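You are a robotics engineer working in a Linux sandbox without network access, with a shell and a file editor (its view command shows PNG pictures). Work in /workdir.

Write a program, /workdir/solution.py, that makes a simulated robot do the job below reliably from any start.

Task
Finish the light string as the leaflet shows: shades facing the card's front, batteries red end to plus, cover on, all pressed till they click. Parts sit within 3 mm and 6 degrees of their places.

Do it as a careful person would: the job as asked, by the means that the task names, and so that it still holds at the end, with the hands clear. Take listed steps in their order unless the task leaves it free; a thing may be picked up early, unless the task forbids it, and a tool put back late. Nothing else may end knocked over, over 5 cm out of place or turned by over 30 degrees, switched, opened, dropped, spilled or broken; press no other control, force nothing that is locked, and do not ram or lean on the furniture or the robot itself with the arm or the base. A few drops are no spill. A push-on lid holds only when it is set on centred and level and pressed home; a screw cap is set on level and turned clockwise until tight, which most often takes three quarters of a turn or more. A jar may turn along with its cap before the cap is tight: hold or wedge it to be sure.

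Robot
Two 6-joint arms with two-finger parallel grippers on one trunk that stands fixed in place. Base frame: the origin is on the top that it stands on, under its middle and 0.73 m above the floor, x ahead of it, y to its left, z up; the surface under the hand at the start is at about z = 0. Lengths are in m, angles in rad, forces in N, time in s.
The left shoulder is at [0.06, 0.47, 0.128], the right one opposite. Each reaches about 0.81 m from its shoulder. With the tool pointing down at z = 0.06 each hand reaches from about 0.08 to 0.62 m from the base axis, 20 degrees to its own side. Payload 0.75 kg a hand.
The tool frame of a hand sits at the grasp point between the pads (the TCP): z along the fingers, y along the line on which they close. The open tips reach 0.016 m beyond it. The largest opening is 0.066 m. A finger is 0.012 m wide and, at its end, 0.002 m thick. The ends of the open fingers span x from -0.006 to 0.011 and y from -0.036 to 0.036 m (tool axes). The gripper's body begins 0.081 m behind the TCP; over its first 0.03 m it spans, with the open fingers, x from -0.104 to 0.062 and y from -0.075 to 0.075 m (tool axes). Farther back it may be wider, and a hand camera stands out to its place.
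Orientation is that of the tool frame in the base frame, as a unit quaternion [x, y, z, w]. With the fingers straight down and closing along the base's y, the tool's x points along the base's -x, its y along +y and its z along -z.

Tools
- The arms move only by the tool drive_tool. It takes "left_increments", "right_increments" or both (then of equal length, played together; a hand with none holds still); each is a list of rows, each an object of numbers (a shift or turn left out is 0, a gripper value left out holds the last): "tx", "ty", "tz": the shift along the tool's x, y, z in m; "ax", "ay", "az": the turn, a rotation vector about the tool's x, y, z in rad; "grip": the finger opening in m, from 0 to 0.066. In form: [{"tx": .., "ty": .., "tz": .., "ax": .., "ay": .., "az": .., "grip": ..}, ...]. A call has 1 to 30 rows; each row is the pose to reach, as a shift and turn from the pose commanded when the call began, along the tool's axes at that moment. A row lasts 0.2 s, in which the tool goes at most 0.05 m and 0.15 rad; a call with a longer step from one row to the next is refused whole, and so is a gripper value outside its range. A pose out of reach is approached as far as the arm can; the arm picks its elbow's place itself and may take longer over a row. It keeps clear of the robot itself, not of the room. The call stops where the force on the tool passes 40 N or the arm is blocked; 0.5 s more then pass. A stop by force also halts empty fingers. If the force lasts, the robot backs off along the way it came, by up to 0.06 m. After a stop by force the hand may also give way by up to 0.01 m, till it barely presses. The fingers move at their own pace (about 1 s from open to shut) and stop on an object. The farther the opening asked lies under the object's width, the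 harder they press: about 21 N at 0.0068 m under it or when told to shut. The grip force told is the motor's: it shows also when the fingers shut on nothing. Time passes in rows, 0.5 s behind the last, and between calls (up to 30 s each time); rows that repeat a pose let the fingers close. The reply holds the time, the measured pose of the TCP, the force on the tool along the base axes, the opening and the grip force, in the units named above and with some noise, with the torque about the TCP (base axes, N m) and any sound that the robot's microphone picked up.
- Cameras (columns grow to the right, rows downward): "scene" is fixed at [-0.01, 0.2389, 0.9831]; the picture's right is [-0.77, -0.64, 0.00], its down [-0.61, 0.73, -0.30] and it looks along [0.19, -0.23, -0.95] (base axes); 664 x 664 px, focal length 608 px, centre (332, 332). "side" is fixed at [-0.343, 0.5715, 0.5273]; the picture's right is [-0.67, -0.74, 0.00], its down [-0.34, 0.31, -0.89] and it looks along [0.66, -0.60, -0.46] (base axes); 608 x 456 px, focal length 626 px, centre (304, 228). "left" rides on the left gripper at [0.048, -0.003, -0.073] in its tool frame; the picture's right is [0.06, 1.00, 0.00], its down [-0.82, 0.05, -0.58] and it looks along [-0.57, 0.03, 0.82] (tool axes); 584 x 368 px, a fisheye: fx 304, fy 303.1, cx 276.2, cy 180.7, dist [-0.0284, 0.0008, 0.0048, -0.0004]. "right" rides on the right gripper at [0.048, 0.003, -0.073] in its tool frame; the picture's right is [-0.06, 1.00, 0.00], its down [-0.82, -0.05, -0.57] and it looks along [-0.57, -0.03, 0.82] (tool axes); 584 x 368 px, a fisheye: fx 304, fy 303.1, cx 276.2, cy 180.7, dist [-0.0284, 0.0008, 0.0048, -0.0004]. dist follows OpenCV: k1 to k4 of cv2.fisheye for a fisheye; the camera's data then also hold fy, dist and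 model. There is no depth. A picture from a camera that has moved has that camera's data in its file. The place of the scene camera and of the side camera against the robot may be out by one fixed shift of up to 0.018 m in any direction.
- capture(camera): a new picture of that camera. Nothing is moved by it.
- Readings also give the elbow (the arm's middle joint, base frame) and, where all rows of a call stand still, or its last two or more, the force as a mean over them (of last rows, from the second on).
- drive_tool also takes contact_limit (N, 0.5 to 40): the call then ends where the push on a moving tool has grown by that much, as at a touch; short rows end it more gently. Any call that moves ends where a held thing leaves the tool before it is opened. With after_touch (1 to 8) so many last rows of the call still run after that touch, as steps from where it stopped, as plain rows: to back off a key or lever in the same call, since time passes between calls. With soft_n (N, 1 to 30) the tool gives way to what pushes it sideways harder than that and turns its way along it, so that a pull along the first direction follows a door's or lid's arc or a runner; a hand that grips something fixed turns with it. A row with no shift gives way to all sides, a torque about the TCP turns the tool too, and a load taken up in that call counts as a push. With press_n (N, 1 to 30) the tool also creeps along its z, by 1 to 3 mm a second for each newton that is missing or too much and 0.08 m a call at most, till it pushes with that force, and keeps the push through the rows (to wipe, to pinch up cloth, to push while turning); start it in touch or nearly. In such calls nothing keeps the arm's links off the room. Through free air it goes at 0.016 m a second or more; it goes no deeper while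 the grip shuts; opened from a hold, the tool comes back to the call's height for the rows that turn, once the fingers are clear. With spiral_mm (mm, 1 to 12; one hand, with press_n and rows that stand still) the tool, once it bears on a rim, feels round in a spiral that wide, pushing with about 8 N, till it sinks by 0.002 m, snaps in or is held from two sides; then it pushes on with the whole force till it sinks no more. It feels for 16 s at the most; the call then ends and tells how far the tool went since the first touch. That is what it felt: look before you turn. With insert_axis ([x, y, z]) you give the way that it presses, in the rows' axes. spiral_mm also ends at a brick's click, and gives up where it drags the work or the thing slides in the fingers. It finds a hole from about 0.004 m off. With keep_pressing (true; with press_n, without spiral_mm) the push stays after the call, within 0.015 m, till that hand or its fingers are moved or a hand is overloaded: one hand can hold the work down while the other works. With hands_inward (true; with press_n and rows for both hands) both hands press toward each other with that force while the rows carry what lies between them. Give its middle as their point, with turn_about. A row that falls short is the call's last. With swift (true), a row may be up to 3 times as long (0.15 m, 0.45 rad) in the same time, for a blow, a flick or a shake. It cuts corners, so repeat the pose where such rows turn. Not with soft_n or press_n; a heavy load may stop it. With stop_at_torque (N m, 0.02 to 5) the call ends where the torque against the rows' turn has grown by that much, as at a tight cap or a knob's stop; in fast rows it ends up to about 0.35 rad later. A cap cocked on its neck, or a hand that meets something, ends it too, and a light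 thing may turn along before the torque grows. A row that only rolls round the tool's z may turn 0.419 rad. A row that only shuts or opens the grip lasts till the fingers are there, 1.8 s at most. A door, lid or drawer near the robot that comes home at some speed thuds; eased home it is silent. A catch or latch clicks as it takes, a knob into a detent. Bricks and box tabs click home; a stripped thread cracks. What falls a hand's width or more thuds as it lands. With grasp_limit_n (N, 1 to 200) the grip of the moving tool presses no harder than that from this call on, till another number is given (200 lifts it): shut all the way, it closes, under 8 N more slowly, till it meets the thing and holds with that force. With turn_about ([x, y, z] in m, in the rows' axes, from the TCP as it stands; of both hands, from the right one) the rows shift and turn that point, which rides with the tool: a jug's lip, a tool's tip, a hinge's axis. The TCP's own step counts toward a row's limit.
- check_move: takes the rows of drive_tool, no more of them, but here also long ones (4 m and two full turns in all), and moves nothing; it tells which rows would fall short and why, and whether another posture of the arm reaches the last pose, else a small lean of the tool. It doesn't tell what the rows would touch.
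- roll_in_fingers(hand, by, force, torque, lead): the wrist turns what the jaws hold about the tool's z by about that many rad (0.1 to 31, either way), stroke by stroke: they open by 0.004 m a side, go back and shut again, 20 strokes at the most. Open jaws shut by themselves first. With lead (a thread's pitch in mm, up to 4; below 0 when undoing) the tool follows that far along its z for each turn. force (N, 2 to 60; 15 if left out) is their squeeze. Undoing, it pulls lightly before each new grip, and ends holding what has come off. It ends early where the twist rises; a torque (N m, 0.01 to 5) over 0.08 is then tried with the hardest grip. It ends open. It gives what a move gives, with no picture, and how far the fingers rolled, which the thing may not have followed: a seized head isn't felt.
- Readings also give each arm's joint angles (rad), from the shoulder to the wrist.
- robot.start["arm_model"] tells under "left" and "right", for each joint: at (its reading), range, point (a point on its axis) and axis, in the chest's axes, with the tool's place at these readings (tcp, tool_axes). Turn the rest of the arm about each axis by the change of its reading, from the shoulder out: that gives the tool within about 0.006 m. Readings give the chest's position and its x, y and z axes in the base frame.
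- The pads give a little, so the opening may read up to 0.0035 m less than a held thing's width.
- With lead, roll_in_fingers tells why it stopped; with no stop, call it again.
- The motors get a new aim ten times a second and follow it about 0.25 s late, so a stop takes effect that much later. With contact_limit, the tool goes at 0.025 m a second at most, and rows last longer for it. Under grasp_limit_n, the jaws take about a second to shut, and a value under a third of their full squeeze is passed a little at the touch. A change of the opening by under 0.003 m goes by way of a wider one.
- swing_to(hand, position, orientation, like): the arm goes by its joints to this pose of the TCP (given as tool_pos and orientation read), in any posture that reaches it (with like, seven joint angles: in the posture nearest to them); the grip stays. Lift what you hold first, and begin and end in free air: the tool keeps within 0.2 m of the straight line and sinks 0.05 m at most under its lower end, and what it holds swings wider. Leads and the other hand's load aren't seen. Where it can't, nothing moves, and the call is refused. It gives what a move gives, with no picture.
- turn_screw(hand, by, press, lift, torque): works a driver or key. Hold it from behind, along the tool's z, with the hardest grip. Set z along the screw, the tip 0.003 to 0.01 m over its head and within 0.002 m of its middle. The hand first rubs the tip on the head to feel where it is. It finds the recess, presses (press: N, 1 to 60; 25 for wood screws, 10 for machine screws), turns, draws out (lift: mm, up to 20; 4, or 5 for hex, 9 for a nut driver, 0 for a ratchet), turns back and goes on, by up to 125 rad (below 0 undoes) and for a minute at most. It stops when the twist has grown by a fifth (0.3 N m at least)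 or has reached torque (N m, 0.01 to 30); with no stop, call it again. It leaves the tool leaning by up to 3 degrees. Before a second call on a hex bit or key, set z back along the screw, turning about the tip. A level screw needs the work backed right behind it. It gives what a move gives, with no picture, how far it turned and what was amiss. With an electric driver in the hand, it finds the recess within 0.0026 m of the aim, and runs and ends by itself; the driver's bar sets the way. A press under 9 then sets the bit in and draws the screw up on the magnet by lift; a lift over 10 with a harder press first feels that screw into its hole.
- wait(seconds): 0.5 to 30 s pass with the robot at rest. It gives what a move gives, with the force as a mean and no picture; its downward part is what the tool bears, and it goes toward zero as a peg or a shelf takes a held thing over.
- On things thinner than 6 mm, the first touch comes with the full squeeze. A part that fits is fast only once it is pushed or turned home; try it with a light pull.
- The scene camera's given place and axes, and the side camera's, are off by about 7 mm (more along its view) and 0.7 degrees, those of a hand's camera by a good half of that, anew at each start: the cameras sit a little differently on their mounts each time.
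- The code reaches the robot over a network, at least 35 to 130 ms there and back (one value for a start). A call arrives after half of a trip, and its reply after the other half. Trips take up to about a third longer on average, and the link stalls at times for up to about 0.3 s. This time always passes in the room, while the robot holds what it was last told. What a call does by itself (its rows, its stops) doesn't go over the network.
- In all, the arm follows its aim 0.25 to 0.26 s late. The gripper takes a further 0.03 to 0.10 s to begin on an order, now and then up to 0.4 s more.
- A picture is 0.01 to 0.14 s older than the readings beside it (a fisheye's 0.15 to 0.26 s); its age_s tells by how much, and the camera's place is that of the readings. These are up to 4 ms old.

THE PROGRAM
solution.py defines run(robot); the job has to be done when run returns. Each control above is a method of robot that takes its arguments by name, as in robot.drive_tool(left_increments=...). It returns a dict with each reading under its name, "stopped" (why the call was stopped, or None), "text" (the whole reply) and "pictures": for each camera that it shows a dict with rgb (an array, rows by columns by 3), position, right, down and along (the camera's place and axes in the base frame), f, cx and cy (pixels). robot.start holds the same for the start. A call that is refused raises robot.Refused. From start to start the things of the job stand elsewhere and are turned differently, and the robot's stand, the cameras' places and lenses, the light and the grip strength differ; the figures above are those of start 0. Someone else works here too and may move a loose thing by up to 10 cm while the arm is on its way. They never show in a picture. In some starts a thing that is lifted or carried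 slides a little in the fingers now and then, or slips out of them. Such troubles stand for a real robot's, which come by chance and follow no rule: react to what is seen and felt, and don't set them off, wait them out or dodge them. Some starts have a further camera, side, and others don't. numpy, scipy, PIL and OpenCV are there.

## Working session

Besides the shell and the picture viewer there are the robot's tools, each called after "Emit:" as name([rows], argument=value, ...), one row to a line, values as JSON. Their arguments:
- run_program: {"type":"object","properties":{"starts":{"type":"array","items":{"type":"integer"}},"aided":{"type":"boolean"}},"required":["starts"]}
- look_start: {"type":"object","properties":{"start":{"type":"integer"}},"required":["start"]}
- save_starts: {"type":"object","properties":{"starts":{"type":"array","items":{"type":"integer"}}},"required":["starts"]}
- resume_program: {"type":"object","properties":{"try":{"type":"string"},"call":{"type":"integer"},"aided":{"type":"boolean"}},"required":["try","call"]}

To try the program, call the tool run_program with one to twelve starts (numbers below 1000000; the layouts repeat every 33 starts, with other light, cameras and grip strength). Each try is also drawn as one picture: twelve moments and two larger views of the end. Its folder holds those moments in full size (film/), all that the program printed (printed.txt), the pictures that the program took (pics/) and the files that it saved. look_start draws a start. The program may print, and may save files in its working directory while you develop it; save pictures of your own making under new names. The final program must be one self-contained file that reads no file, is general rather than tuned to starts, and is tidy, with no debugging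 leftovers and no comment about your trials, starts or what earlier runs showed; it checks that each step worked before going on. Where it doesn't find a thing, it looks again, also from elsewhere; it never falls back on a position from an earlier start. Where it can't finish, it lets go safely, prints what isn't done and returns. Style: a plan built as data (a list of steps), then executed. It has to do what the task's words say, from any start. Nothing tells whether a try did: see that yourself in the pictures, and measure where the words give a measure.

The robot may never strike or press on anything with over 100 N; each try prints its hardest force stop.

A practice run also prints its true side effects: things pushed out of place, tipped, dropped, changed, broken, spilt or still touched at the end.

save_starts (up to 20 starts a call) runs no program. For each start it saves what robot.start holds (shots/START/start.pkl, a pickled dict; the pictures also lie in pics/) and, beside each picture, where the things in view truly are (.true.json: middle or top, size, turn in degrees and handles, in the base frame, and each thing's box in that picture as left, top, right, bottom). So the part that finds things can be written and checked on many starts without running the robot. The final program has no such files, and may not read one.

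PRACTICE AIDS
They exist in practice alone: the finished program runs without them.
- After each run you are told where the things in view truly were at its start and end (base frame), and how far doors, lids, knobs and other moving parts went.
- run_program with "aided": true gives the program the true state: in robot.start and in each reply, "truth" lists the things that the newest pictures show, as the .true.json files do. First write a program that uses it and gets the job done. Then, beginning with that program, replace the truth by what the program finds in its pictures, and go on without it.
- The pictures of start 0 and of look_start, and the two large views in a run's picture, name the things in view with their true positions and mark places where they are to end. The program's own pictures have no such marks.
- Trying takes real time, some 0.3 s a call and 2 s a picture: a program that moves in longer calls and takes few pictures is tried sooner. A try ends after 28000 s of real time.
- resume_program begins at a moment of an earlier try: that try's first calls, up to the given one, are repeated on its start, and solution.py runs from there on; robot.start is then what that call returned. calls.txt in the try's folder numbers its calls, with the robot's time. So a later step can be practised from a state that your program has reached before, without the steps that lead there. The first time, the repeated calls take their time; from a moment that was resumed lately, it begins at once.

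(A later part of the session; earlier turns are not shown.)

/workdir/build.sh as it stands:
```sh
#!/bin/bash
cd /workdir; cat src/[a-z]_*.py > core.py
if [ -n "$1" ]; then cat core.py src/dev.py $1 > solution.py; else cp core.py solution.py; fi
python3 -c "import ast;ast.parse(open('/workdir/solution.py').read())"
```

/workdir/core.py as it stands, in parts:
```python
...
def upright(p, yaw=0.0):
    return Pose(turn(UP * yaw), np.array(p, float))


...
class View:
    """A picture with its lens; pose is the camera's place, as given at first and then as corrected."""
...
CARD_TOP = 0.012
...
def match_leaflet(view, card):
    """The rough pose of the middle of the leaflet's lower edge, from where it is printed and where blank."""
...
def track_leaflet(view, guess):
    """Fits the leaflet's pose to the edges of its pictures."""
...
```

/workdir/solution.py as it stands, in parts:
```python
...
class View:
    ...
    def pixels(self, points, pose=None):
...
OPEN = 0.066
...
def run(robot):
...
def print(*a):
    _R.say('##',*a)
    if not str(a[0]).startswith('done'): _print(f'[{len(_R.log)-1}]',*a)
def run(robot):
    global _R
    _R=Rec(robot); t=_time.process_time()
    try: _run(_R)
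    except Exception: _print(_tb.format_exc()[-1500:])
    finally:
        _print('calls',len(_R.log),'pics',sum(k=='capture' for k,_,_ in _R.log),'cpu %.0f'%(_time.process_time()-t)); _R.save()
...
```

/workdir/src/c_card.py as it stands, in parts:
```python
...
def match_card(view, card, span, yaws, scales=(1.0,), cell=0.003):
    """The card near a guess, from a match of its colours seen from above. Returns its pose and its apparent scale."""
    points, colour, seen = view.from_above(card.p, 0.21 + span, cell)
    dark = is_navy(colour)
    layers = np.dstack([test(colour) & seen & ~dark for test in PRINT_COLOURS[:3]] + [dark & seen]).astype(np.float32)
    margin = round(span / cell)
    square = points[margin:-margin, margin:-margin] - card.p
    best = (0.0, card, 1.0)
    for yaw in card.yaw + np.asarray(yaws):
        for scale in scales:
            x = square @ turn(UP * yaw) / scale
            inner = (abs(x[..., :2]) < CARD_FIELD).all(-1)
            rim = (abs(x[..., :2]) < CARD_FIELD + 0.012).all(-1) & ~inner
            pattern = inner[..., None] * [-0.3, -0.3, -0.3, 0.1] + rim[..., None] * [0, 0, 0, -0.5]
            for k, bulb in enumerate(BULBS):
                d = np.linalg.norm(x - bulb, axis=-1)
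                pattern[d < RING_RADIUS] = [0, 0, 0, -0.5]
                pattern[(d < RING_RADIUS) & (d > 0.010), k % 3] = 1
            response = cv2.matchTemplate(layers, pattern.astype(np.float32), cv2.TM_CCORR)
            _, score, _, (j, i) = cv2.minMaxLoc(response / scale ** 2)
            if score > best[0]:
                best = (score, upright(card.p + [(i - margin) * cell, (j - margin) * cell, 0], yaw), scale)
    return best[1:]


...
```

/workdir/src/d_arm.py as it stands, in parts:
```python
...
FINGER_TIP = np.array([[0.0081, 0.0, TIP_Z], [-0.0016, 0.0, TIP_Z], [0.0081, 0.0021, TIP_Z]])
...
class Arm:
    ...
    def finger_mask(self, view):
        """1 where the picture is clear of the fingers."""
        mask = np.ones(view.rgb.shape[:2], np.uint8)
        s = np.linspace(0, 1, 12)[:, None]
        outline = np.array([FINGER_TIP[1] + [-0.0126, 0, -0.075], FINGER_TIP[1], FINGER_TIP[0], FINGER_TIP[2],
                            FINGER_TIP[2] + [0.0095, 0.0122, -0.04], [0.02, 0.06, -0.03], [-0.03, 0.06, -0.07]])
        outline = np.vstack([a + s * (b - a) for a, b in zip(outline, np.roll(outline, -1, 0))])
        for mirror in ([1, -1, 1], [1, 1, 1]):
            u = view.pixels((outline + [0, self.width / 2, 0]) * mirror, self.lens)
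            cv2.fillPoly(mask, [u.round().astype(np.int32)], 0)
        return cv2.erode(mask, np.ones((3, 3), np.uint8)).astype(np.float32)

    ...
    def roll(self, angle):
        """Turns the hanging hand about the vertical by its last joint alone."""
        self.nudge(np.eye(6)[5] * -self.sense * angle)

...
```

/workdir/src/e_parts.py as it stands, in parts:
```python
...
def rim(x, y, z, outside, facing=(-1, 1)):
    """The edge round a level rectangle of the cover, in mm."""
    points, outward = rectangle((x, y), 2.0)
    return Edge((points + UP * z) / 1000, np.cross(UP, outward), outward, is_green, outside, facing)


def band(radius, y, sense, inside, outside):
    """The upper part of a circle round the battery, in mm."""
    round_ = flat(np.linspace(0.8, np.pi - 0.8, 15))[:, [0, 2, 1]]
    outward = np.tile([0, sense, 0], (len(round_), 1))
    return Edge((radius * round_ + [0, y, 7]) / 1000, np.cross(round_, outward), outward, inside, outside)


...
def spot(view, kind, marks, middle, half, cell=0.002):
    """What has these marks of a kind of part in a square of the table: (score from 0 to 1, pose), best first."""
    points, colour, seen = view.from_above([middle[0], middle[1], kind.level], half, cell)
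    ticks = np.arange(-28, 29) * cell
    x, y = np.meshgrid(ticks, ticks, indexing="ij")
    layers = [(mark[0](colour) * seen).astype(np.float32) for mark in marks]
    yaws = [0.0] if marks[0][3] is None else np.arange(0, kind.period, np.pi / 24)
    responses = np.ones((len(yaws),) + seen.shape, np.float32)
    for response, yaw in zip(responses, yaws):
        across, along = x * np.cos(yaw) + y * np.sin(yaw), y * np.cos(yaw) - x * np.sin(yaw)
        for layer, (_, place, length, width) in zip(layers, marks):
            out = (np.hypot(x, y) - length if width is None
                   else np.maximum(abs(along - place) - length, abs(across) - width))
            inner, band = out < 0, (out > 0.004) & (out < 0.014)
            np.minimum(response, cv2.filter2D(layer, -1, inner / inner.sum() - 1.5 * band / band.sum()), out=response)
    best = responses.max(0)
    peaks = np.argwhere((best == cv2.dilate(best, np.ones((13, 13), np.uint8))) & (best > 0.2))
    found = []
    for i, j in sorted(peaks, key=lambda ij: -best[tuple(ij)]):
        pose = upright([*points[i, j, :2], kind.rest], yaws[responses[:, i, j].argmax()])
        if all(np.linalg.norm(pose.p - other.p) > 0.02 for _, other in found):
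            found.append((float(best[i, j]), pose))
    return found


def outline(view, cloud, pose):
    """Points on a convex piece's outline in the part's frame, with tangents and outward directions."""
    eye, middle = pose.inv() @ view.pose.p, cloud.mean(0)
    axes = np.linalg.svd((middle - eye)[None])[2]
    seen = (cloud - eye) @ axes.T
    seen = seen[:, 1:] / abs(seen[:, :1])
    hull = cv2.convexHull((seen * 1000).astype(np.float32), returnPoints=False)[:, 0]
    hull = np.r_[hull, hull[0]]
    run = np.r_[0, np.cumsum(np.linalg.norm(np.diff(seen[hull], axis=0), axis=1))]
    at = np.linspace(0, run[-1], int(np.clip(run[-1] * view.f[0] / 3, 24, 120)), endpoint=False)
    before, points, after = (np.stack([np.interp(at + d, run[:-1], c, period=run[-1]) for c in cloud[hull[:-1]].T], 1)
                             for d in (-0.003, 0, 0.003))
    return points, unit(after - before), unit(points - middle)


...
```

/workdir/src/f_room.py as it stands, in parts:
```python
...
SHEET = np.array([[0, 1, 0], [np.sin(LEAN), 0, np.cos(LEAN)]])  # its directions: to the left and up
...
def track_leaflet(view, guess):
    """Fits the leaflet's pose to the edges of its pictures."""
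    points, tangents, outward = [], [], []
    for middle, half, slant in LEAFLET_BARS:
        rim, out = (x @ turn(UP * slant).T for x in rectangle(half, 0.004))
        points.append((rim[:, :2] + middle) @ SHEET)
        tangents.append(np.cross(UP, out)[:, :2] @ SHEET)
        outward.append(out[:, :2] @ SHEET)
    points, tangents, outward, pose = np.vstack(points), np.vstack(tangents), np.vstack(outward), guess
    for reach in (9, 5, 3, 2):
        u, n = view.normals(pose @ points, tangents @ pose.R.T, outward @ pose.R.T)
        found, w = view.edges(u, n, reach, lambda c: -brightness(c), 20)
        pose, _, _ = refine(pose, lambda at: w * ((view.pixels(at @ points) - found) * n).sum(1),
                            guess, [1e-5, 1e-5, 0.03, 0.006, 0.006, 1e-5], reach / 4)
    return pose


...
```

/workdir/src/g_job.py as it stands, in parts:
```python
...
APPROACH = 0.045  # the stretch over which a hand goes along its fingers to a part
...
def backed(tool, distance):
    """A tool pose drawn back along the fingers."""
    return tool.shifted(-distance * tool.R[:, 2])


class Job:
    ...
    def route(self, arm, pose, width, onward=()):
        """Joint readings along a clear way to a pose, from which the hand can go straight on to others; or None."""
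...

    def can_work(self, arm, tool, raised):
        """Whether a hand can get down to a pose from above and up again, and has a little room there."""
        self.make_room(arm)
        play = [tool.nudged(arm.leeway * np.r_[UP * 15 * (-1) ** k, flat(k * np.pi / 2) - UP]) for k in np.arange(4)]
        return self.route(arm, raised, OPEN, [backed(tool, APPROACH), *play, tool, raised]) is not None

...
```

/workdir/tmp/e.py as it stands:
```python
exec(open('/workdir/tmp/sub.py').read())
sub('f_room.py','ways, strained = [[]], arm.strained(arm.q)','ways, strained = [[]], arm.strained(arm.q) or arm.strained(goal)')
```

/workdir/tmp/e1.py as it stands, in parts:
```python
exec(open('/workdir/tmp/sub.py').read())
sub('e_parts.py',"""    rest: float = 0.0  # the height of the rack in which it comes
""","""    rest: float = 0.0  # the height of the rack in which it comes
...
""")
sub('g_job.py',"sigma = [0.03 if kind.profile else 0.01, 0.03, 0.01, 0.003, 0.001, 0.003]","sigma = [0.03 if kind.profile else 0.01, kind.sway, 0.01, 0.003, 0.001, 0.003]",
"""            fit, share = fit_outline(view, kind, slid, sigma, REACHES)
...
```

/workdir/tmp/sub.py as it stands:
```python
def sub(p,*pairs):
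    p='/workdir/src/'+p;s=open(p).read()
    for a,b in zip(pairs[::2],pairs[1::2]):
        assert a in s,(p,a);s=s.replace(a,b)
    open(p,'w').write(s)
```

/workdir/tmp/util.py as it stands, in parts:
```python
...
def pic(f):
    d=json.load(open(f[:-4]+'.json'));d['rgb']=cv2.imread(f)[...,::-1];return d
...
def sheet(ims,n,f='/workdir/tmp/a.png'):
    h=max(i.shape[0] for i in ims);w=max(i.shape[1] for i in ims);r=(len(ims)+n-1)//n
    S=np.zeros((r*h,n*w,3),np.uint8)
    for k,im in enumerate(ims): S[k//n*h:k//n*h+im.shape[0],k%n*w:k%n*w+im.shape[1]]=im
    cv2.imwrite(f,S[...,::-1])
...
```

```bash
cd /workdir; cat > tmp/e2.py <<'E'
exec(open('/workdir/tmp/sub.py').read())
sub('g_job.py',"def can_work(self, arm, tool, raised):","def can_work(self, arm, tool, above):",
"return self.route(arm, raised, OPEN, [backed(tool, APPROACH), *play, tool, raised]) is not None","return self.route(arm, above, OPEN, [backed(tool, APPROACH), *play, tool, above]) is not None")
sub('f_room.py',"rim, out = (x @","border, out = (x @","points.append((rim[:, :2] + middle) @ SHEET)","points.append((border[:, :2] + middle) @ SHEET)")
sub('c_card.py',"            rim = (abs(x","            border = (abs(x","+ rim[..., None] * [0, 0, 0, -0.5]","+ border[..., None] * [0, 0, 0, -0.5]")
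sub('e_parts.py',"inner, band = out < 0,","inner, ring = out < 0,","1.5 * band / band.sum()","1.5 * ring / ring.sum()")
E
python3 tmp/e2.py; ./build.sh; awk 'length>120 {print FILENAME": "FNR}' solution.py
python3 - <<'E'
import ast,re,collections
src=open('/workdir/solution.py').read();tree=ast.parse(src)
words=collections.Counter(re.findall(r'[A-Za-z_]\w*',re.sub(r'#.*','',src)))
names=set()
for n in ast.walk(tree):
    if isinstance(n,(ast.FunctionDef,ast.ClassDef)): names.add(n.name)
    if isinstance(n,ast.Name) and isinstance(n.ctx,ast.Store): names.add(n.id)
    if isinstance(n,ast.Attribute) and isinstance(n.ctx,ast.Store): names.add(n.attr)
    if isinstance(n,ast.alias): names.add(n.asname or n.name)
print('once:',[n for n in names if words[n]<2])
top={n.name for n in tree.body if isinstance(n,(ast.FunctionDef,ast.ClassDef))}
for f in ast.walk(tree):
    if isinstance(f,ast.FunctionDef):
        st={n.id for n in ast.walk(f) if isinstance(n,ast.Name) and isinstance(n.ctx,ast.Store)}|{a.arg for a in f.args.args}
        ld={n.id for n in ast.walk(f) if isinstance(n,ast.Name) and isinstance(n.ctx,ast.Load)}
        if st-ld-{'_','self'}: print('unused in',f.name,st-ld-{'_','self'})
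        if st&top: print('shadow',f.name,st&top)
print(len(src.splitlines()))
E
grep -n -i -E "truth|open\(|pickle|trial|start [0-9]|run [0-9]|debug|TODO" solution.py; grep -n "print(" solution.py; sed -n 1,20p solution.py
```

```text
once: ['__matmul__']
shadow outline {'run'}
shadow finger_mask {'outline'}
1932
439:    # from readings to the truth
1915:        print(f"{name}: {trouble}")
1925:                print("done:", steps.pop(0)[0])
1932:        print("NOT DONE:", name)
"""Assemble the light string: shades on their bulbs, batteries in the box, cover on top.

All places are kept in a world frame that is tied to the card and lies close to the base frame.
The hands' readings are corrected by what their cameras see of the card and of their own fingers.
"""
from copy import copy
from dataclasses import dataclass
from itertools import islice, product

import cv2
import numpy as np
from scipy.ndimage import binary_fill_holes, binary_opening
from scipy.spatial.transform import Rotation

UP = np.array([0.0, 0.0, 1.0])
DOWN = np.diag([-1.0, 1.0, -1.0])  # tool axes with the fingers down and the camera on the robot's side


class Trouble(Exception):
    """A step did not work out."""
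```

```bash
cd /workdir; cat > tmp/e3.py <<'E'
exec(open('/workdir/tmp/sub.py').read())
sub('e_parts.py',"""    run = np.r_[0, np.cumsum(np.linalg.norm(np.diff(seen[hull], axis=0), axis=1))]
    at = np.linspace(0, run[-1], int(np.clip(run[-1] * view.f[0] / 3, 24, 120)), endpoint=False)
    before, points, after = (np.stack([np.interp(at + d, run[:-1], c, period=run[-1]) for c in cloud[hull[:-1]].T], 1)
""","""    arc = np.r_[0, np.cumsum(np.linalg.norm(np.diff(seen[hull], axis=0), axis=1))]
    at = np.linspace(0, arc[-1], int(np.clip(arc[-1] * view.f[0] / 3, 24, 120)), endpoint=False)
    before, points, after = (np.stack([np.interp(at + d, arc[:-1], c, period=arc[-1]) for c in cloud[hull[:-1]].T], 1)
""")
sub('d_arm.py',"""        outline = np.array([FINGER_TIP[1] + [-0.0126, 0, -0.075], FINGER_TIP[1], FINGER_TIP[0], FINGER_TIP[2],
""","""        corners = np.array([FINGER_TIP[1] + [-0.0126, 0, -0.075], FINGER_TIP[1], FINGER_TIP[0], FINGER_TIP[2],
""","""        outline = np.vstack([a + s * (b - a) for a, b in zip(outline, np.roll(outline, -1, 0))])
""","""        contour = np.vstack([a + s * (b - a) for a, b in zip(corners, np.roll(corners, -1, 0))])
""","view.pixels((outline + [0, self.width / 2, 0])","view.pixels((contour + [0, self.width / 2, 0])",
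"    # from readings to the truth","    # from readings to where the hand is")
E
python3 tmp/e3.py; ./build.sh; python3 -c "import solution"; diff <(cat keep/src_034/[a-h]_*.py) solution.py | grep -c '^>' ; rm -rf keep/src_035; cp -r src keep/src_035; cp solution.py keep/final_035.py
```

```text
15
```

Emit:
run_program(starts=[4000,4001,4002,4003,4004,4005,4006,4007,4008,4009,4010,4011])

```text
start 4000: the program ran to its end; ended at 741 s after 673 calls; force stops 0; side effects: none; picture: runs/035_start4000/film.png
truly, at the start (base frame, m): pumpkin shade middle [0.165, 0.131, 0.02], turned -65.0 degrees; ghost shade middle [0.142, -0.257, 0.022], turned -99.0 degrees; cauldron shade middle [0.166, 0.25, 0.017], turned -73.0 degrees; pumpkin shade middle [0.435, -0.432, 0.02], turned -94.0 degrees; ghost shade middle [0.385, 0.312, 0.022], turned 15.0 degrees; cauldron shade middle [0.325, 0.226, 0.017], turned -109.0 degrees; battery middle [0.287, -0.337, 0.011], turned -90.0 degrees; battery middle [0.327, -0.337, 0.011], turned -90.0 degrees; battery cover middle [0.192, -0.399, 0.011], turned -79.0 degrees; light string card middle [0.275, -0.06, 0.024], turned -90.0 degrees; leaflet middle [0.538, -0.161, 0.133], turned -104.0 degrees; ball of twine middle [0.283, 0.385, 0.036], turned -100.0 degrees
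truly, at the end (base frame, m): pumpkin shade middle [0.253, 0.1, 0.036], turned -90.0 degrees; ghost shade middle [0.253, -0.084, 0.038], turned -90.0 degrees; cauldron shade middle [0.253, 0.008, 0.033], turned -72.0 degrees; pumpkin shade middle [0.297, -0.039, 0.036], turned -89.0 degrees; ghost shade middle [0.297, 0.053, 0.038], turned -90.0 degrees; cauldron shade middle [0.297, -0.131, 0.033], turned -108.0 degrees; battery middle [0.29, -0.199, 0.021], turned -90.0 degrees; battery middle [0.26, -0.198, 0.021], turned -90.0 degrees; battery cover middle [0.274, -0.199, 0.034], turned 90.0 degrees; ball of twine middle [0.283, 0.385, 0.036], turned -100.0 degrees; leaflet middle [0.538, -0.161, 0.133], turned -104.0 degrees; light string card middle [0.275, -0.061, 0.024], turned -90.0 degrees
done: find the card and the parts
done: fit a pumpkin on bulb 1
done: fit a pumpkin on bulb 4
done: fit a ghost on bulb 2
done: fit a ghost on bulb 5
done: fit a cauldron on bulb 3
done: fit a cauldron on bulb 6
done: fit the rear battery
done: fit the front battery
done: fit the cover
done: see that the card lies in its holder

start 4001: the program ran to its end; ended at 682 s after 606 calls; force stops 0; side effects: none; picture: runs/035_start4001/film.png
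truly, at the start (base frame, m): pumpkin shade middle [0.177, 0.235, 0.02], turned -78.0 degrees; ghost shade middle [0.239, -0.321, 0.022], turned -99.0 degrees; cauldron shade middle [0.15, 0.33, 0.017], turned -73.0 degrees; pumpkin shade middle [0.28, -0.392, 0.02], turned -147.0 degrees; ghost shade middle [0.306, 0.329, 0.022], turned -84.0 degrees; cauldron shade middle [0.31, 0.234, 0.017], turned -112.0 degrees; battery middle [0.287, -0.287, 0.011], turned -90.0 degrees; battery middle [0.327, -0.287, 0.011], turned -90.0 degrees; battery cover middle [0.12, -0.322, 0.011], turned -76.0 degrees; leaflet middle [0.476, -0.054, 0.133], turned -96.0 degrees; light string card middle [0.275, -0.01, 0.024], turned -90.0 degrees; ball of twine middle [0.227, 0.41, 0.036], turned -97.0 degrees
truly, at the end (base frame, m): pumpkin shade middle [0.253, 0.151, 0.036], turned -90.0 degrees; ghost shade middle [0.253, -0.033, 0.038], turned -89.0 degrees; cauldron shade middle [0.253, 0.059, 0.033], turned -12.0 degrees; pumpkin shade middle [0.297, 0.013, 0.036], turned -90.0 degrees; ghost shade middle [0.297, 0.105, 0.038], turned -90.0 degrees; cauldron shade middle [0.297, -0.079, 0.033], turned -102.0 degrees; battery middle [0.29, -0.147, 0.022], turned -90.0 degrees; battery middle [0.26, -0.147, 0.021], turned -90.0 degrees; battery cover middle [0.275, -0.147, 0.034], turned -90.0 degrees; ball of twine middle [0.227, 0.41, 0.036], turned -97.0 degrees
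done: find the card and the parts
done: fit a pumpkin on bulb 1
done: fit a pumpkin on bulb 4
done: fit a ghost on bulb 2
done: fit a ghost on bulb 5
done: fit a cauldron on bulb 3
done: fit a cauldron on bulb 6
done: fit the rear battery
done: fit the front battery
done: fit the cover
done: see that the card lies in its holder

start 4002: the program ran to its end; ended at 783 s after 638 calls; force stops 0; side effects: none; picture: runs/035_start4002/film.png
truly, at the start (base frame, m): pumpkin shade middle [0.035, 0.214, 0.02], turned -66.0 degrees; ghost shade middle [0.123, -0.214, 0.022], turned -166.0 degrees; cauldron shade middle [0.071, 0.297, 0.017], turned -58.0 degrees; pumpkin shade middle [0.311, -0.341, 0.02], turned -91.0 degrees; ghost shade middle [0.188, 0.366, 0.022], turned -71.0 degrees; cauldron shade middle [0.23, 0.307, 0.017], turned -85.0 degrees; battery middle [0.237, -0.237, 0.011], turned -90.0 degrees; battery middle [0.278, -0.233, 0.011], turned -89.0 degrees; battery cover middle [0.134, -0.328, 0.011], turned 32.0 degrees; light string card middle [0.225, 0.04, 0.024], turned -90.0 degrees; leaflet middle [0.549, 0.083, 0.133], turned -84.0 degrees; ball of twine middle [0.215, 0.473, 0.036], turned -80.0 degrees
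truly, at the end (base frame, m): pumpkin shade middle [0.202, 0.201, 0.036], turned -90.0 degrees; ghost shade middle [0.202, 0.017, 0.038], turned -90.0 degrees; cauldron shade middle [0.202, 0.109, 0.033], turned 32.0 degrees; pumpkin shade middle [0.246, 0.063, 0.036], turned -90.0 degrees; ghost shade middle [0.246, 0.155, 0.038], turned -91.0 degrees; cauldron shade middle [0.246, -0.029, 0.033], turned -78.0 degrees; battery middle [0.239, -0.097, 0.022], turned -90.0 degrees; battery middle [0.209, -0.097, 0.021], turned -90.0 degrees; battery cover middle [0.224, -0.097, 0.034], turned -90.0 degrees; ball of twine middle [0.215, 0.473, 0.036], turned -80.0 degrees
done: find the card and the parts
done: fit a pumpkin on bulb 1
done: fit a pumpkin on bulb 4
done: fit a ghost on bulb 2
done: fit a ghost on bulb 5
done: fit a cauldron on bulb 3
done: fit a cauldron on bulb 6
done: fit the rear battery
done: fit the front battery
done: fit the cover
done: see that the card lies in its holder

start 4003: the program ran to its end; ended at 804 s after 705 calls; force stops 0; side effects: none; picture: runs/035_start4003/film.png
truly, at the start (base frame, m): pumpkin shade middle [0.105, 0.201, 0.02], turned -35.0 degrees; ghost shade middle [0.217, -0.259, 0.022], turned -27.0 degrees; cauldron shade middle [0.177, 0.223, 0.017], turned -117.0 degrees; pumpkin shade middle [0.234, -0.399, 0.02], turned -102.0 degrees; ghost shade middle [0.325, 0.233, 0.022], turned -48.0 degrees; cauldron shade middle [0.414, 0.19, 0.017], turned -61.0 degrees; battery middle [0.287, -0.287, 0.011], turned -90.0 degrees; battery middle [0.327, -0.287, 0.011], turned -90.0 degrees; battery cover middle [0.133, -0.266, 0.011], turned -60.0 degrees; leaflet middle [0.478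, -0.091, 0.133], turned -99.0 degrees; light string card middle [0.275, -0.01, 0.024], turned -90.0 degrees; ball of twine middle [0.233, 0.445, 0.036], turned -99.0 degrees
truly, at the end (base frame, m): pumpkin shade middle [0.252, 0.149, 0.036], turned -90.0 degrees; ghost shade middle [0.252, -0.035, 0.038], turned -89.0 degrees; cauldron shade middle [0.252, 0.057, 0.033], turned -120.0 degrees; pumpkin shade middle [0.296, 0.012, 0.036], turned -89.0 degrees; ghost shade middle [0.296, 0.104, 0.038], turned -91.0 degrees; cauldron shade middle [0.296, -0.08, 0.033], turned -151.0 degrees; battery middle [0.289, -0.148, 0.022], turned -90.0 degrees; battery middle [0.259, -0.148, 0.022], turned -90.0 degrees; battery cover middle [0.274, -0.148, 0.034], turned -90.0 degrees; ball of twine middle [0.233, 0.445, 0.036], turned -99.0 degrees; leaflet middle [0.48, -0.09, 0.133], turned -98.0 degrees
done: find the card and the parts
done: fit a pumpkin on bulb 1
done: fit a pumpkin on bulb 4
done: fit a ghost on bulb 2
done: fit a ghost on bulb 5
done: fit a cauldron on bulb 3
done: fit a cauldron on bulb 6
done: fit the rear battery
fit the front battery: the right hand was stopped: stopped in row 2 (right hand): the held thing left the tool; the commanded pose is now the measured one
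done: fit the front battery
done: fit the cover
done: see that the card lies in its holder

start 4004: the program ran to its end; ended at 836 s after 698 calls; force stops 0; side effects: none; picture: runs/035_start4004/film.png
truly, at the start (base frame, m): pumpkin shade middle [0.145, 0.152, 0.02], turned -63.0 degrees; ghost shade middle [0.214, -0.263, 0.022], turned 37.0 degrees; cauldron shade middle [0.209, 0.356, 0.017], turned 158.0 degrees; pumpkin shade middle [0.462, -0.238, 0.02], turned 154.0 degrees; ghost shade middle [0.381, 0.318, 0.022], turned -83.0 degrees; cauldron shade middle [0.177, 0.251, 0.017], turned -87.0 degrees; battery middle [0.287, -0.287, 0.011], turned -90.0 degrees; battery middle [0.327, -0.287, 0.011], turned -90.0 degrees; battery cover middle [0.121, -0.264, 0.011], turned -109.0 degrees; light string card middle [0.275, -0.01, 0.024], turned -90.0 degrees; leaflet middle [0.499, 0.042, 0.133], turned -75.0 degrees; ball of twine middle [0.236, 0.447, 0.036], turned -92.0 degrees
truly, at the end (base frame, m): pumpkin shade middle [0.253, 0.149, 0.036], turned -90.0 degrees; ghost shade middle [0.253, -0.035, 0.038], turned -90.0 degrees; cauldron shade middle [0.253, 0.057, 0.033], turned 172.0 degrees; pumpkin shade middle [0.297, 0.011, 0.036], turned -90.0 degrees; ghost shade middle [0.297, 0.103, 0.038], turned -89.0 degrees; cauldron shade middle [0.297, -0.081, 0.033], turned -86.0 degrees; battery middle [0.29, -0.149, 0.022], turned -91.0 degrees; battery middle [0.26, -0.149, 0.021], turned -91.0 degrees; battery cover middle [0.275, -0.149, 0.034], turned 90.0 degrees; ball of twine middle [0.236, 0.447, 0.036], turned -92.0 degrees
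done: find the card and the parts
done: fit a pumpkin on bulb 1
done: fit a pumpkin on bulb 4
done: fit a ghost on bulb 2
done: fit a ghost on bulb 5
done: fit a cauldron on bulb 3
done: fit a cauldron on bulb 6
done: fit the rear battery
done: fit the front battery
done: fit the cover
done: see that the card lies in its holder

start 4005: the program ran to its end; ended at 837 s after 645 calls; force stops 0; side effects: none; picture: runs/035_start4005/film.png
truly, at the start (base frame, m): pumpkin shade middle [0.047, 0.198, 0.02], turned -69.0 degrees; ghost shade middle [0.038, -0.175, 0.022], turned 172.0 degrees; cauldron shade middle [0.297, 0.294, 0.017], turned -97.0 degrees; pumpkin shade middle [0.206, -0.352, 0.02], turned -101.0 degrees; ghost shade middle [0.191, 0.412, 0.022], turned 45.0 degrees; cauldron shade middle [0.35, 0.224, 0.017], turned -74.0 degrees; battery middle [0.237, -0.237, 0.011], turned -90.0 degrees; battery middle [0.277, -0.237, 0.011], turned -90.0 degrees; battery cover middle [0.11, -0.336, 0.011], turned -102.0 degrees; leaflet middle [0.508, 0.091, 0.133], turned -90.0 degrees; ball of twine middle [0.208, 0.502, 0.036], turned -110.0 degrees; light string card middle [0.225, 0.04, 0.024], turned -90.0 degrees
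truly, at the end (base frame, m): pumpkin shade middle [0.203, 0.2, 0.036], turned -89.0 degrees; ghost shade middle [0.203, 0.016, 0.038], turned -90.0 degrees; cauldron shade middle [0.203, 0.108, 0.033], turned -98.0 degrees; pumpkin shade middle [0.247, 0.062, 0.036], turned -90.0 degrees; ghost shade middle [0.247, 0.154, 0.038], turned -90.0 degrees; cauldron shade middle [0.247, -0.03, 0.033], turned -120.0 degrees; battery middle [0.241, -0.098, 0.022], turned -90.0 degrees; battery middle [0.211, -0.098, 0.021], turned -90.0 degrees; battery cover middle [0.226, -0.098, 0.034], turned 90.0 degrees; ball of twine middle [0.208, 0.502, 0.036], turned -110.0 degrees; leaflet middle [0.508, 0.091, 0.133], turned -90.0 degrees
done: find the card and the parts
done: fit a pumpkin on bulb 1
done: fit a pumpkin on bulb 4
done: fit a ghost on bulb 2
done: fit a ghost on bulb 5
done: fit a cauldron on bulb 3
done: fit a cauldron on bulb 6
done: fit the rear battery
done: fit the front battery
done: fit the cover
done: see that the card lies in its holder

start 4006: the program ran to its end; ended at 667 s after 579 calls; force stops 0; side effects: none; picture: runs/035_start4006/film.png
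truly, at the start (base frame, m): pumpkin shade middle [0.126, 0.091, 0.02], turned -89.0 degrees; ghost shade middle [0.218, -0.327, 0.022], turned -140.0 degrees; cauldron shade middle [0.222, 0.233, 0.017], turned -63.0 degrees; pumpkin shade middle [0.289, -0.463, 0.02], turned -113.0 degrees; ghost shade middle [0.332, 0.227, 0.022], turned -36.0 degrees; cauldron shade middle [0.4, 0.183, 0.017], turned -102.0 degrees; battery middle [0.287, -0.337, 0.011], turned -90.0 degrees; battery middle [0.329, -0.343, 0.011], turned -89.0 degrees; battery cover middle [0.118, -0.345, 0.011], turned -176.0 degrees; light string card middle [0.275, -0.06, 0.024], turned -90.0 degrees; leaflet middle [0.531, -0.199, 0.133], turned -91.0 degrees; ball of twine middle [0.23, 0.4, 0.036], turned -84.0 degrees
truly, at the end (base frame, m): pumpkin shade middle [0.254, 0.1, 0.036], turned -90.0 degrees; ghost shade middle [0.254, -0.084, 0.038], turned -90.0 degrees; cauldron shade middle [0.254, 0.008, 0.033], turned -63.0 degrees; pumpkin shade middle [0.298, -0.038, 0.036], turned -91.0 degrees; ghost shade middle [0.298, 0.054, 0.038], turned -90.0 degrees; cauldron shade middle [0.298, -0.13, 0.033], turned -101.0 degrees; battery middle [0.291, -0.198, 0.022], turned -90.0 degrees; battery middle [0.261, -0.198, 0.022], turned -90.0 degrees; battery cover middle [0.276, -0.198, 0.034], turned -90.0 degrees; ball of twine middle [0.23, 0.4, 0.036], turned -84.0 degrees; leaflet middle [0.531, -0.199, 0.133], turned -91.0 degrees; light string card middle [0.276, -0.06, 0.024], turned -90.0 degrees
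done: find the card and the parts
done: fit a pumpkin on bulb 1
done: fit a pumpkin on bulb 4
done: fit a ghost on bulb 2
done: fit a ghost on bulb 5
done: fit a cauldron on bulb 3
done: fit a cauldron on bulb 6
done: fit the rear battery
done: fit the front battery
done: fit the cover
done: see that the card lies in its holder

start 4007: the program ran to its end; ended at 703 s after 592 calls; force stops 0; side effects: none; picture: runs/035_start4007/film.png
truly, at the start (base frame, m): pumpkin shade middle [0.104, 0.152, 0.02], turned -50.0 degrees; ghost shade middle [0.192, -0.246, 0.022], turned -148.0 degrees; cauldron shade middle [0.204, 0.349, 0.017], turned -104.0 degrees; pumpkin shade middle [0.371, -0.403, 0.02], turned 23.0 degrees; ghost shade middle [0.365, 0.25, 0.022], turned 172.0 degrees; cauldron shade middle [0.23, 0.256, 0.017], turned -106.0 degrees; battery middle [0.287, -0.287, 0.011], turned -90.0 degrees; battery middle [0.327, -0.287, 0.011], turned -90.0 degrees; battery cover middle [0.233, -0.408, 0.011], turned -59.0 degrees; light string card middle [0.275, -0.01, 0.024], turned -90.0 degrees; ball of twine middle [0.207, 0.444, 0.036], turned -95.0 degrees; leaflet middle [0.539, -0.102, 0.133], turned -84.0 degrees
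truly, at the end (base frame, m): pumpkin shade middle [0.253, 0.15, 0.036], turned -90.0 degrees; ghost shade middle [0.253, -0.034, 0.038], turned -90.0 degrees; cauldron shade middle [0.253, 0.058, 0.033], turned -58.0 degrees; pumpkin shade middle [0.297, 0.012, 0.036], turned -90.0 degrees; ghost shade middle [0.297, 0.104, 0.038], turned -90.0 degrees; cauldron shade middle [0.297, -0.08, 0.033], turned -105.0 degrees; battery middle [0.29, -0.148, 0.021], turned -90.0 degrees; battery middle [0.26, -0.148, 0.021], turned -91.0 degrees; battery cover middle [0.274, -0.148, 0.034], turned -90.0 degrees; ball of twine middle [0.207, 0.444, 0.036], turned -95.0 degrees; leaflet middle [0.539, -0.102, 0.133], turned -84.0 degrees
done: find the card and the parts
done: fit a pumpkin on bulb 1
done: fit a pumpkin on bulb 4
done: fit a ghost on bulb 2
done: fit a ghost on bulb 5
done: fit a cauldron on bulb 3
done: fit a cauldron on bulb 6
done: fit the rear battery
done: fit the front battery
done: fit the cover
done: see that the card lies in its holder

start 4008: the program ran to its end; ended at 777 s after 663 calls; force stops 0; side effects: none; picture: runs/035_start4008/film.png
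truly, at the start (base frame, m): pumpkin shade middle [0.031, 0.274, 0.02], turned 153.0 degrees; ghost shade middle [0.056, -0.142, 0.022], turned -145.0 degrees; cauldron shade middle [0.14, 0.344, 0.017], turned 129.0 degrees; pumpkin shade middle [0.332, -0.295, 0.02], turned -94.0 degrees; ghost shade middle [0.273, 0.317, 0.022], turned -92.0 degrees; cauldron shade middle [0.121, 0.209, 0.017], turned -85.0 degrees; battery middle [0.236, -0.238, 0.011], turned -91.0 degrees; battery middle [0.277, -0.237, 0.011], turned -90.0 degrees; battery cover middle [0.076, -0.25, 0.011], turned -110.0 degrees; ball of twine middle [0.227, 0.506, 0.036], turned -93.0 degrees; leaflet middle [0.436, 0.11, 0.133], turned -88.0 degrees
truly, at the end (base frame, m): pumpkin shade middle [0.204, 0.2, 0.036], turned -90.0 degrees; ghost shade middle [0.204, 0.016, 0.038], turned -90.0 degrees; cauldron shade middle [0.204, 0.108, 0.033], turned -170.0 degrees; pumpkin shade middle [0.248, 0.062, 0.036], turned -90.0 degrees; ghost shade middle [0.248, 0.154, 0.038], turned -88.0 degrees; cauldron shade middle [0.248, -0.03, 0.033], turned -84.0 degrees; battery middle [0.241, -0.098, 0.022], turned -90.0 degrees; battery middle [0.211, -0.098, 0.021], turned -90.0 degrees; battery cover middle [0.226, -0.098, 0.034], turned 90.0 degrees; ball of twine middle [0.227, 0.506, 0.036], turned -93.0 degrees; leaflet middle [0.436, 0.11, 0.133], turned -88.0 degrees
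done: find the card and the parts
done: fit a pumpkin on bulb 1
done: fit a pumpkin on bulb 4
done: fit a ghost on bulb 2
done: fit a ghost on bulb 5
done: fit a cauldron on bulb 3
done: fit a cauldron on bulb 6
done: fit the rear battery
done: fit the front battery
done: fit the cover
done: see that the card lies in its holder

start 4009: the program ran to its end; ended at 839 s after 710 calls; force stops 0; side effects: none; picture: runs/035_start4009/film.png
truly, at the start (base frame, m): pumpkin shade middle [0.115, 0.281, 0.02], turned -105.0 degrees; ghost shade middle [0.174, -0.202, 0.022], turned -79.0 degrees; cauldron shade middle [0.223, 0.364, 0.017], turned -98.0 degrees; pumpkin shade middle [0.419, -0.332, 0.02], turned -111.0 degrees; ghost shade middle [0.306, 0.354, 0.022], turned -98.0 degrees; cauldron shade middle [0.213, 0.288, 0.017], turned 76.0 degrees; battery middle [0.287, -0.237, 0.011], turned -90.0 degrees; battery middle [0.327, -0.237, 0.011], turned -90.0 degrees; battery cover middle [0.17, -0.353, 0.011], turned -51.0 degrees; light string card middle [0.275, 0.04, 0.024], turned -90.0 degrees; leaflet middle [0.603, 0.024, 0.133], turned -86.0 degrees; ball of twine middle [0.257, 0.488, 0.036], turned -81.0 degrees
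truly, at the end (base frame, m): pumpkin shade middle [0.252, 0.201, 0.036], turned -90.0 degrees; ghost shade middle [0.252, 0.017, 0.038], turned -90.0 degrees; cauldron shade middle [0.252, 0.109, 0.033], turned -69.0 degrees; pumpkin shade middle [0.296, 0.063, 0.036], turned -90.0 degrees; ghost shade middle [0.296, 0.155, 0.038], turned -90.0 degrees; cauldron shade middle [0.296, -0.029, 0.033], turned 75.0 degrees; battery middle [0.289, -0.097, 0.021], turned -90.0 degrees; battery middle [0.259, -0.097, 0.021], turned -90.0 degrees; battery cover middle [0.274, -0.097, 0.034], turned -90.0 degrees; ball of twine middle [0.257, 0.488, 0.036], turned -81.0 degrees
done: find the card and the parts
done: fit a pumpkin on bulb 1
done: fit a pumpkin on bulb 4
done: fit a ghost on bulb 2
done: fit a ghost on bulb 5
done: fit a cauldron on bulb 3
done: fit a cauldron on bulb 6
done: fit the rear battery
done: fit the front battery
done: fit the cover
done: see that the card lies in its holder

start 4010: the program ran to its end; ended at 779 s after 708 calls; force stops 0; side effects: none; picture: runs/035_start4010/film.png
truly, at the start (base frame, m): pumpkin shade middle [0.141, 0.183, 0.02], turned -108.0 degrees; ghost shade middle [0.115, -0.183, 0.022], turned -46.0 degrees; cauldron shade middle [0.231, 0.178, 0.017], turned -80.0 degrees; pumpkin shade middle [0.325, -0.429, 0.02], turned -83.0 degrees; ghost shade middle [0.377, 0.278, 0.022], turned -59.0 degrees; cauldron shade middle [0.164, 0.097, 0.017], turned -57.0 degrees; battery middle [0.287, -0.337, 0.011], turned -90.0 degrees; battery middle [0.327, -0.337, 0.011], turned -90.0 degrees; battery cover middle [0.205, -0.459, 0.011], turned -51.0 degrees; light string card middle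 [0.275, -0.06, 0.024], turned -90.0 degrees; leaflet middle [0.593, 0.01, 0.133], turned -97.0 degrees; ball of twine middle [0.21, 0.404, 0.036], turned -72.0 degrees
truly, at the end (base frame, m): pumpkin shade middle [0.253, 0.1, 0.036], turned -89.0 degrees; ghost shade middle [0.253, -0.084, 0.038], turned -90.0 degrees; cauldron shade middle [0.253, 0.008, 0.033], turned -20.0 degrees; pumpkin shade middle [0.297, -0.038, 0.036], turned -90.0 degrees; ghost shade middle [0.297, 0.054, 0.038], turned -90.0 degrees; cauldron shade middle [0.297, -0.13, 0.033], turned 79.0 degrees; battery middle [0.291, -0.198, 0.021], turned -90.0 degrees; battery middle [0.261, -0.198, 0.022], turned -89.0 degrees; battery cover middle [0.276, -0.198, 0.034], turned 90.0 degrees; ball of twine middle [0.21, 0.404, 0.036], turned -72.0 degrees
done: find the card and the parts
done: fit a pumpkin on bulb 1
done: fit a pumpkin on bulb 4
done: fit a ghost on bulb 2
done: fit a ghost on bulb 5
done: fit a cauldron on bulb 3
done: fit a cauldron on bulb 6
done: fit the rear battery
done: fit the front battery
done: fit the cover
done: see that the card lies in its holder

start 4011: the program ran to its end; ended at 758 s after 613 calls; force stops 0; side effects: none; picture: runs/035_start4011/film.png
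truly, at the start (base frame, m): pumpkin shade middle [0.038, 0.256, 0.02], turned 50.0 degrees; ghost shade middle [0.075, -0.151, 0.022], turned -145.0 degrees; cauldron shade middle [0.166, 0.286, 0.017], turned -89.0 degrees; pumpkin shade middle [0.356, -0.324, 0.02], turned 71.0 degrees; ghost shade middle [0.27, 0.36, 0.022], turned -39.0 degrees; cauldron shade middle [0.234, 0.276, 0.017], turned -114.0 degrees; battery middle [0.237, -0.237, 0.011], turned -90.0 degrees; battery middle [0.277, -0.237, 0.011], turned -90.0 degrees; battery cover middle [0.12, -0.309, 0.011], turned -85.0 degrees; ball of twine middle [0.21, 0.502, 0.036], turned -76.0 degrees; leaflet middle [0.473, 0.107, 0.133], turned -76.0 degrees
truly, at the end (base frame, m): pumpkin shade middle [0.203, 0.2, 0.036], turned -90.0 degrees; ghost shade middle [0.203, 0.016, 0.038], turned -90.0 degrees; cauldron shade middle [0.203, 0.108, 0.033], turned -88.0 degrees; pumpkin shade middle [0.247, 0.062, 0.036], turned -90.0 degrees; ghost shade middle [0.247, 0.154, 0.038], turned -90.0 degrees; cauldron shade middle [0.247, -0.03, 0.033], turned -55.0 degrees; battery middle [0.24, -0.098, 0.021], turned -90.0 degrees; battery middle [0.21, -0.098, 0.021], turned -90.0 degrees; battery cover middle [0.225, -0.098, 0.034], turned 90.0 degrees; ball of twine middle [0.21, 0.502, 0.036], turned -76.0 degrees; leaflet middle [0.473, 0.107, 0.133], turned -76.0 degrees
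done: find the card and the parts
done: fit a pumpkin on bulb 1
done: fit a pumpkin on bulb 4
done: fit a ghost on bulb 2
done: fit a ghost on bulb 5
done: fit a cauldron on bulb 3
done: fit a cauldron on bulb 6
done: fit the rear battery
done: fit the front battery
done: fit the cover
done: see that the card lies in its holder
```

View /workdir/runs/035_start4003/film.png

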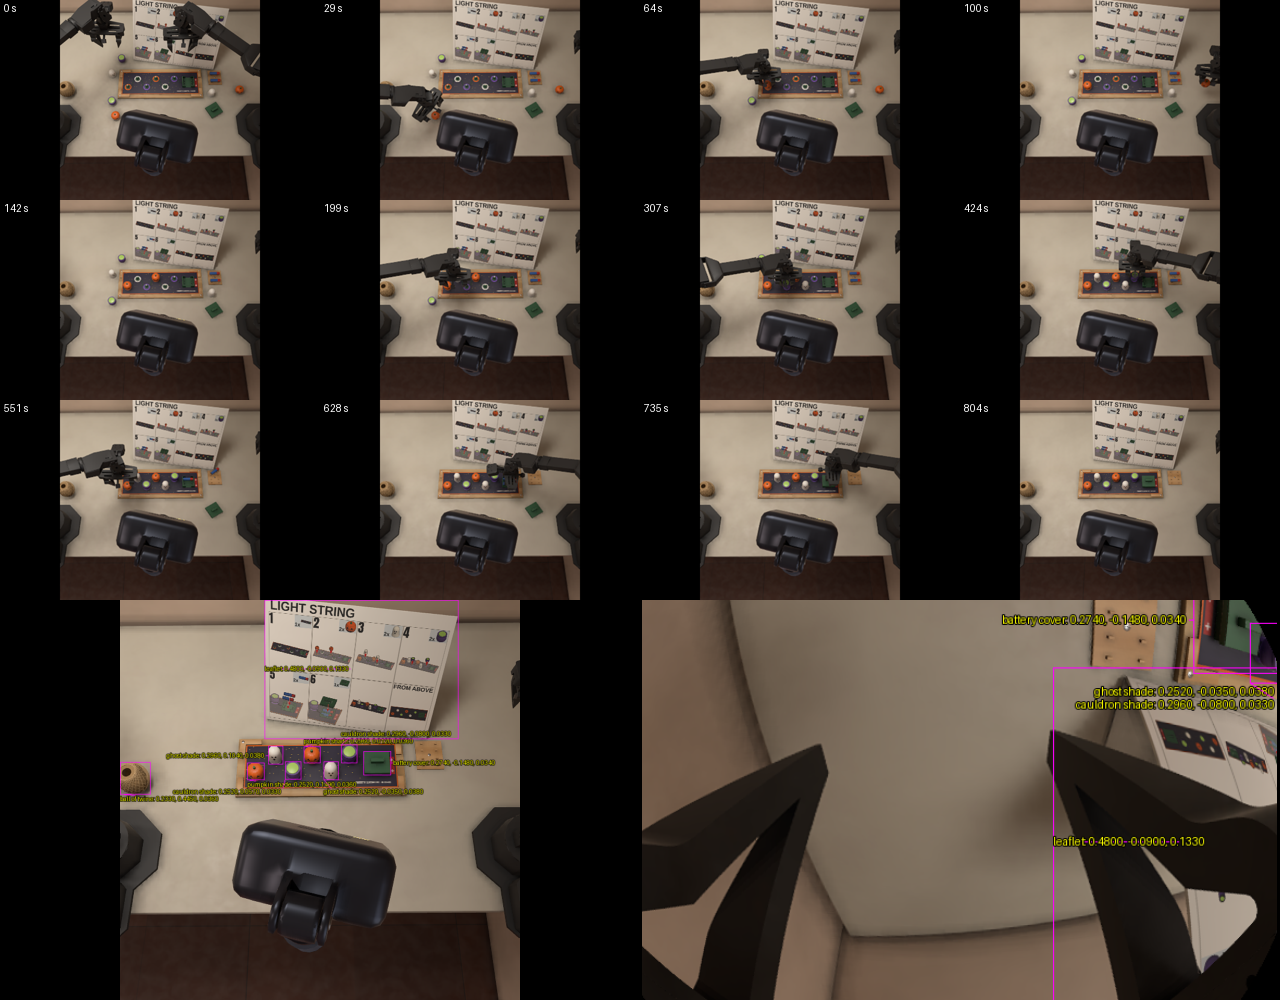

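```bash
cd /workdir; ls runs/035_start4003 runs/035_start4003/film; ls runs/035_start4003/pics | grep -v json | tr '\n' ' '; sed -n 500,505p runs/035_start4003/calls.txt | cut -c1-200
```

```text
runs/035_start4003:
calls.txt
film
film.png
pics
printed.txt
solution.py

runs/035_start4003/film:
00_0s.png
01_29s.png
02_64s.png
03_100s.png
04_142s.png
05_199s.png
06_307s.png
07_424s.png
08_551s.png
09_628s.png
10_735s.png
11_804s.png
000_left.png 000_right.png 000_scene.png 000_side.png 004_scene.png 005_right.png 009_right.png 012_right.png 018_left.png 022_left.png 025_left.png 030_left.png 044_left.png 049_left.png 081_left.png 087_right.png 092_right.png 107_right.png 114_right.png 142_right.png 148_left.png 152_left.png 173_left.png 176_left.png 203_left.png 208_right.png 211_right.png 216_right.png 230_right.png 233_right.png 262_right.png 268_left.png 272_left.png 286_left.png 291_left.png 325_left.png 328_left.png 332_left.png 357_left.png 378_right.png 393_right.png 397_right.png 427_right.png 430_right.png 434_right.png 454_right.png 462_right.png 487_right.png 502_right.png 505_right.png 510_right.png 535_left.png 538_left.png 543_right.png 546_right.png 549_scene.png 552_right.png 555_right.png 559_right.png 581_right.png 588_right.png 612_right.png 640_right.png 658_right.png 662_right.png 666_right.png 682_right.png 686_right.png 710_right.png 723_right.png 741_right.png 756_right.png 759_scene.png 500 565.7 s drive_tool
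501 565.8 s capture
502 567.4 s check_move
503 569.5 s drive_tool
504 569.6 s capture
505 570.4 s check_move
```

```bash
cd /workdir; rm -f tmp/a.png; cat > tmp/x16.py <<'E'
exec(open('/workdir/tmp/util.py').read())
d='/workdir/runs/035_start4003/pics/'
card=upright([.275,-.01,CARD_TOP]);g=None
for f in ('004_scene','549_scene','759_scene'):
    v=View(pic(d+f+'.png'))
    g=g or match_leaflet(v,card)
    p=track_leaflet(v,g);print(f,p.p*1000,np.degrees(p.yaw))
ims=[cv2.imread(d+f+'.png')[...,::-1] for f in ('510_right','552_right','555_right','559_right')]
sheet(ims,2)
E
python3 tmp/x16.py
```

```text
004_scene [381.78 -86.57   0.  ] -7.988255646157183
549_scene [381.78 -86.57   0.  ] -7.9883125974579645
759_scene [383.28 -85.93   0.  ] -7.703426160422892
```

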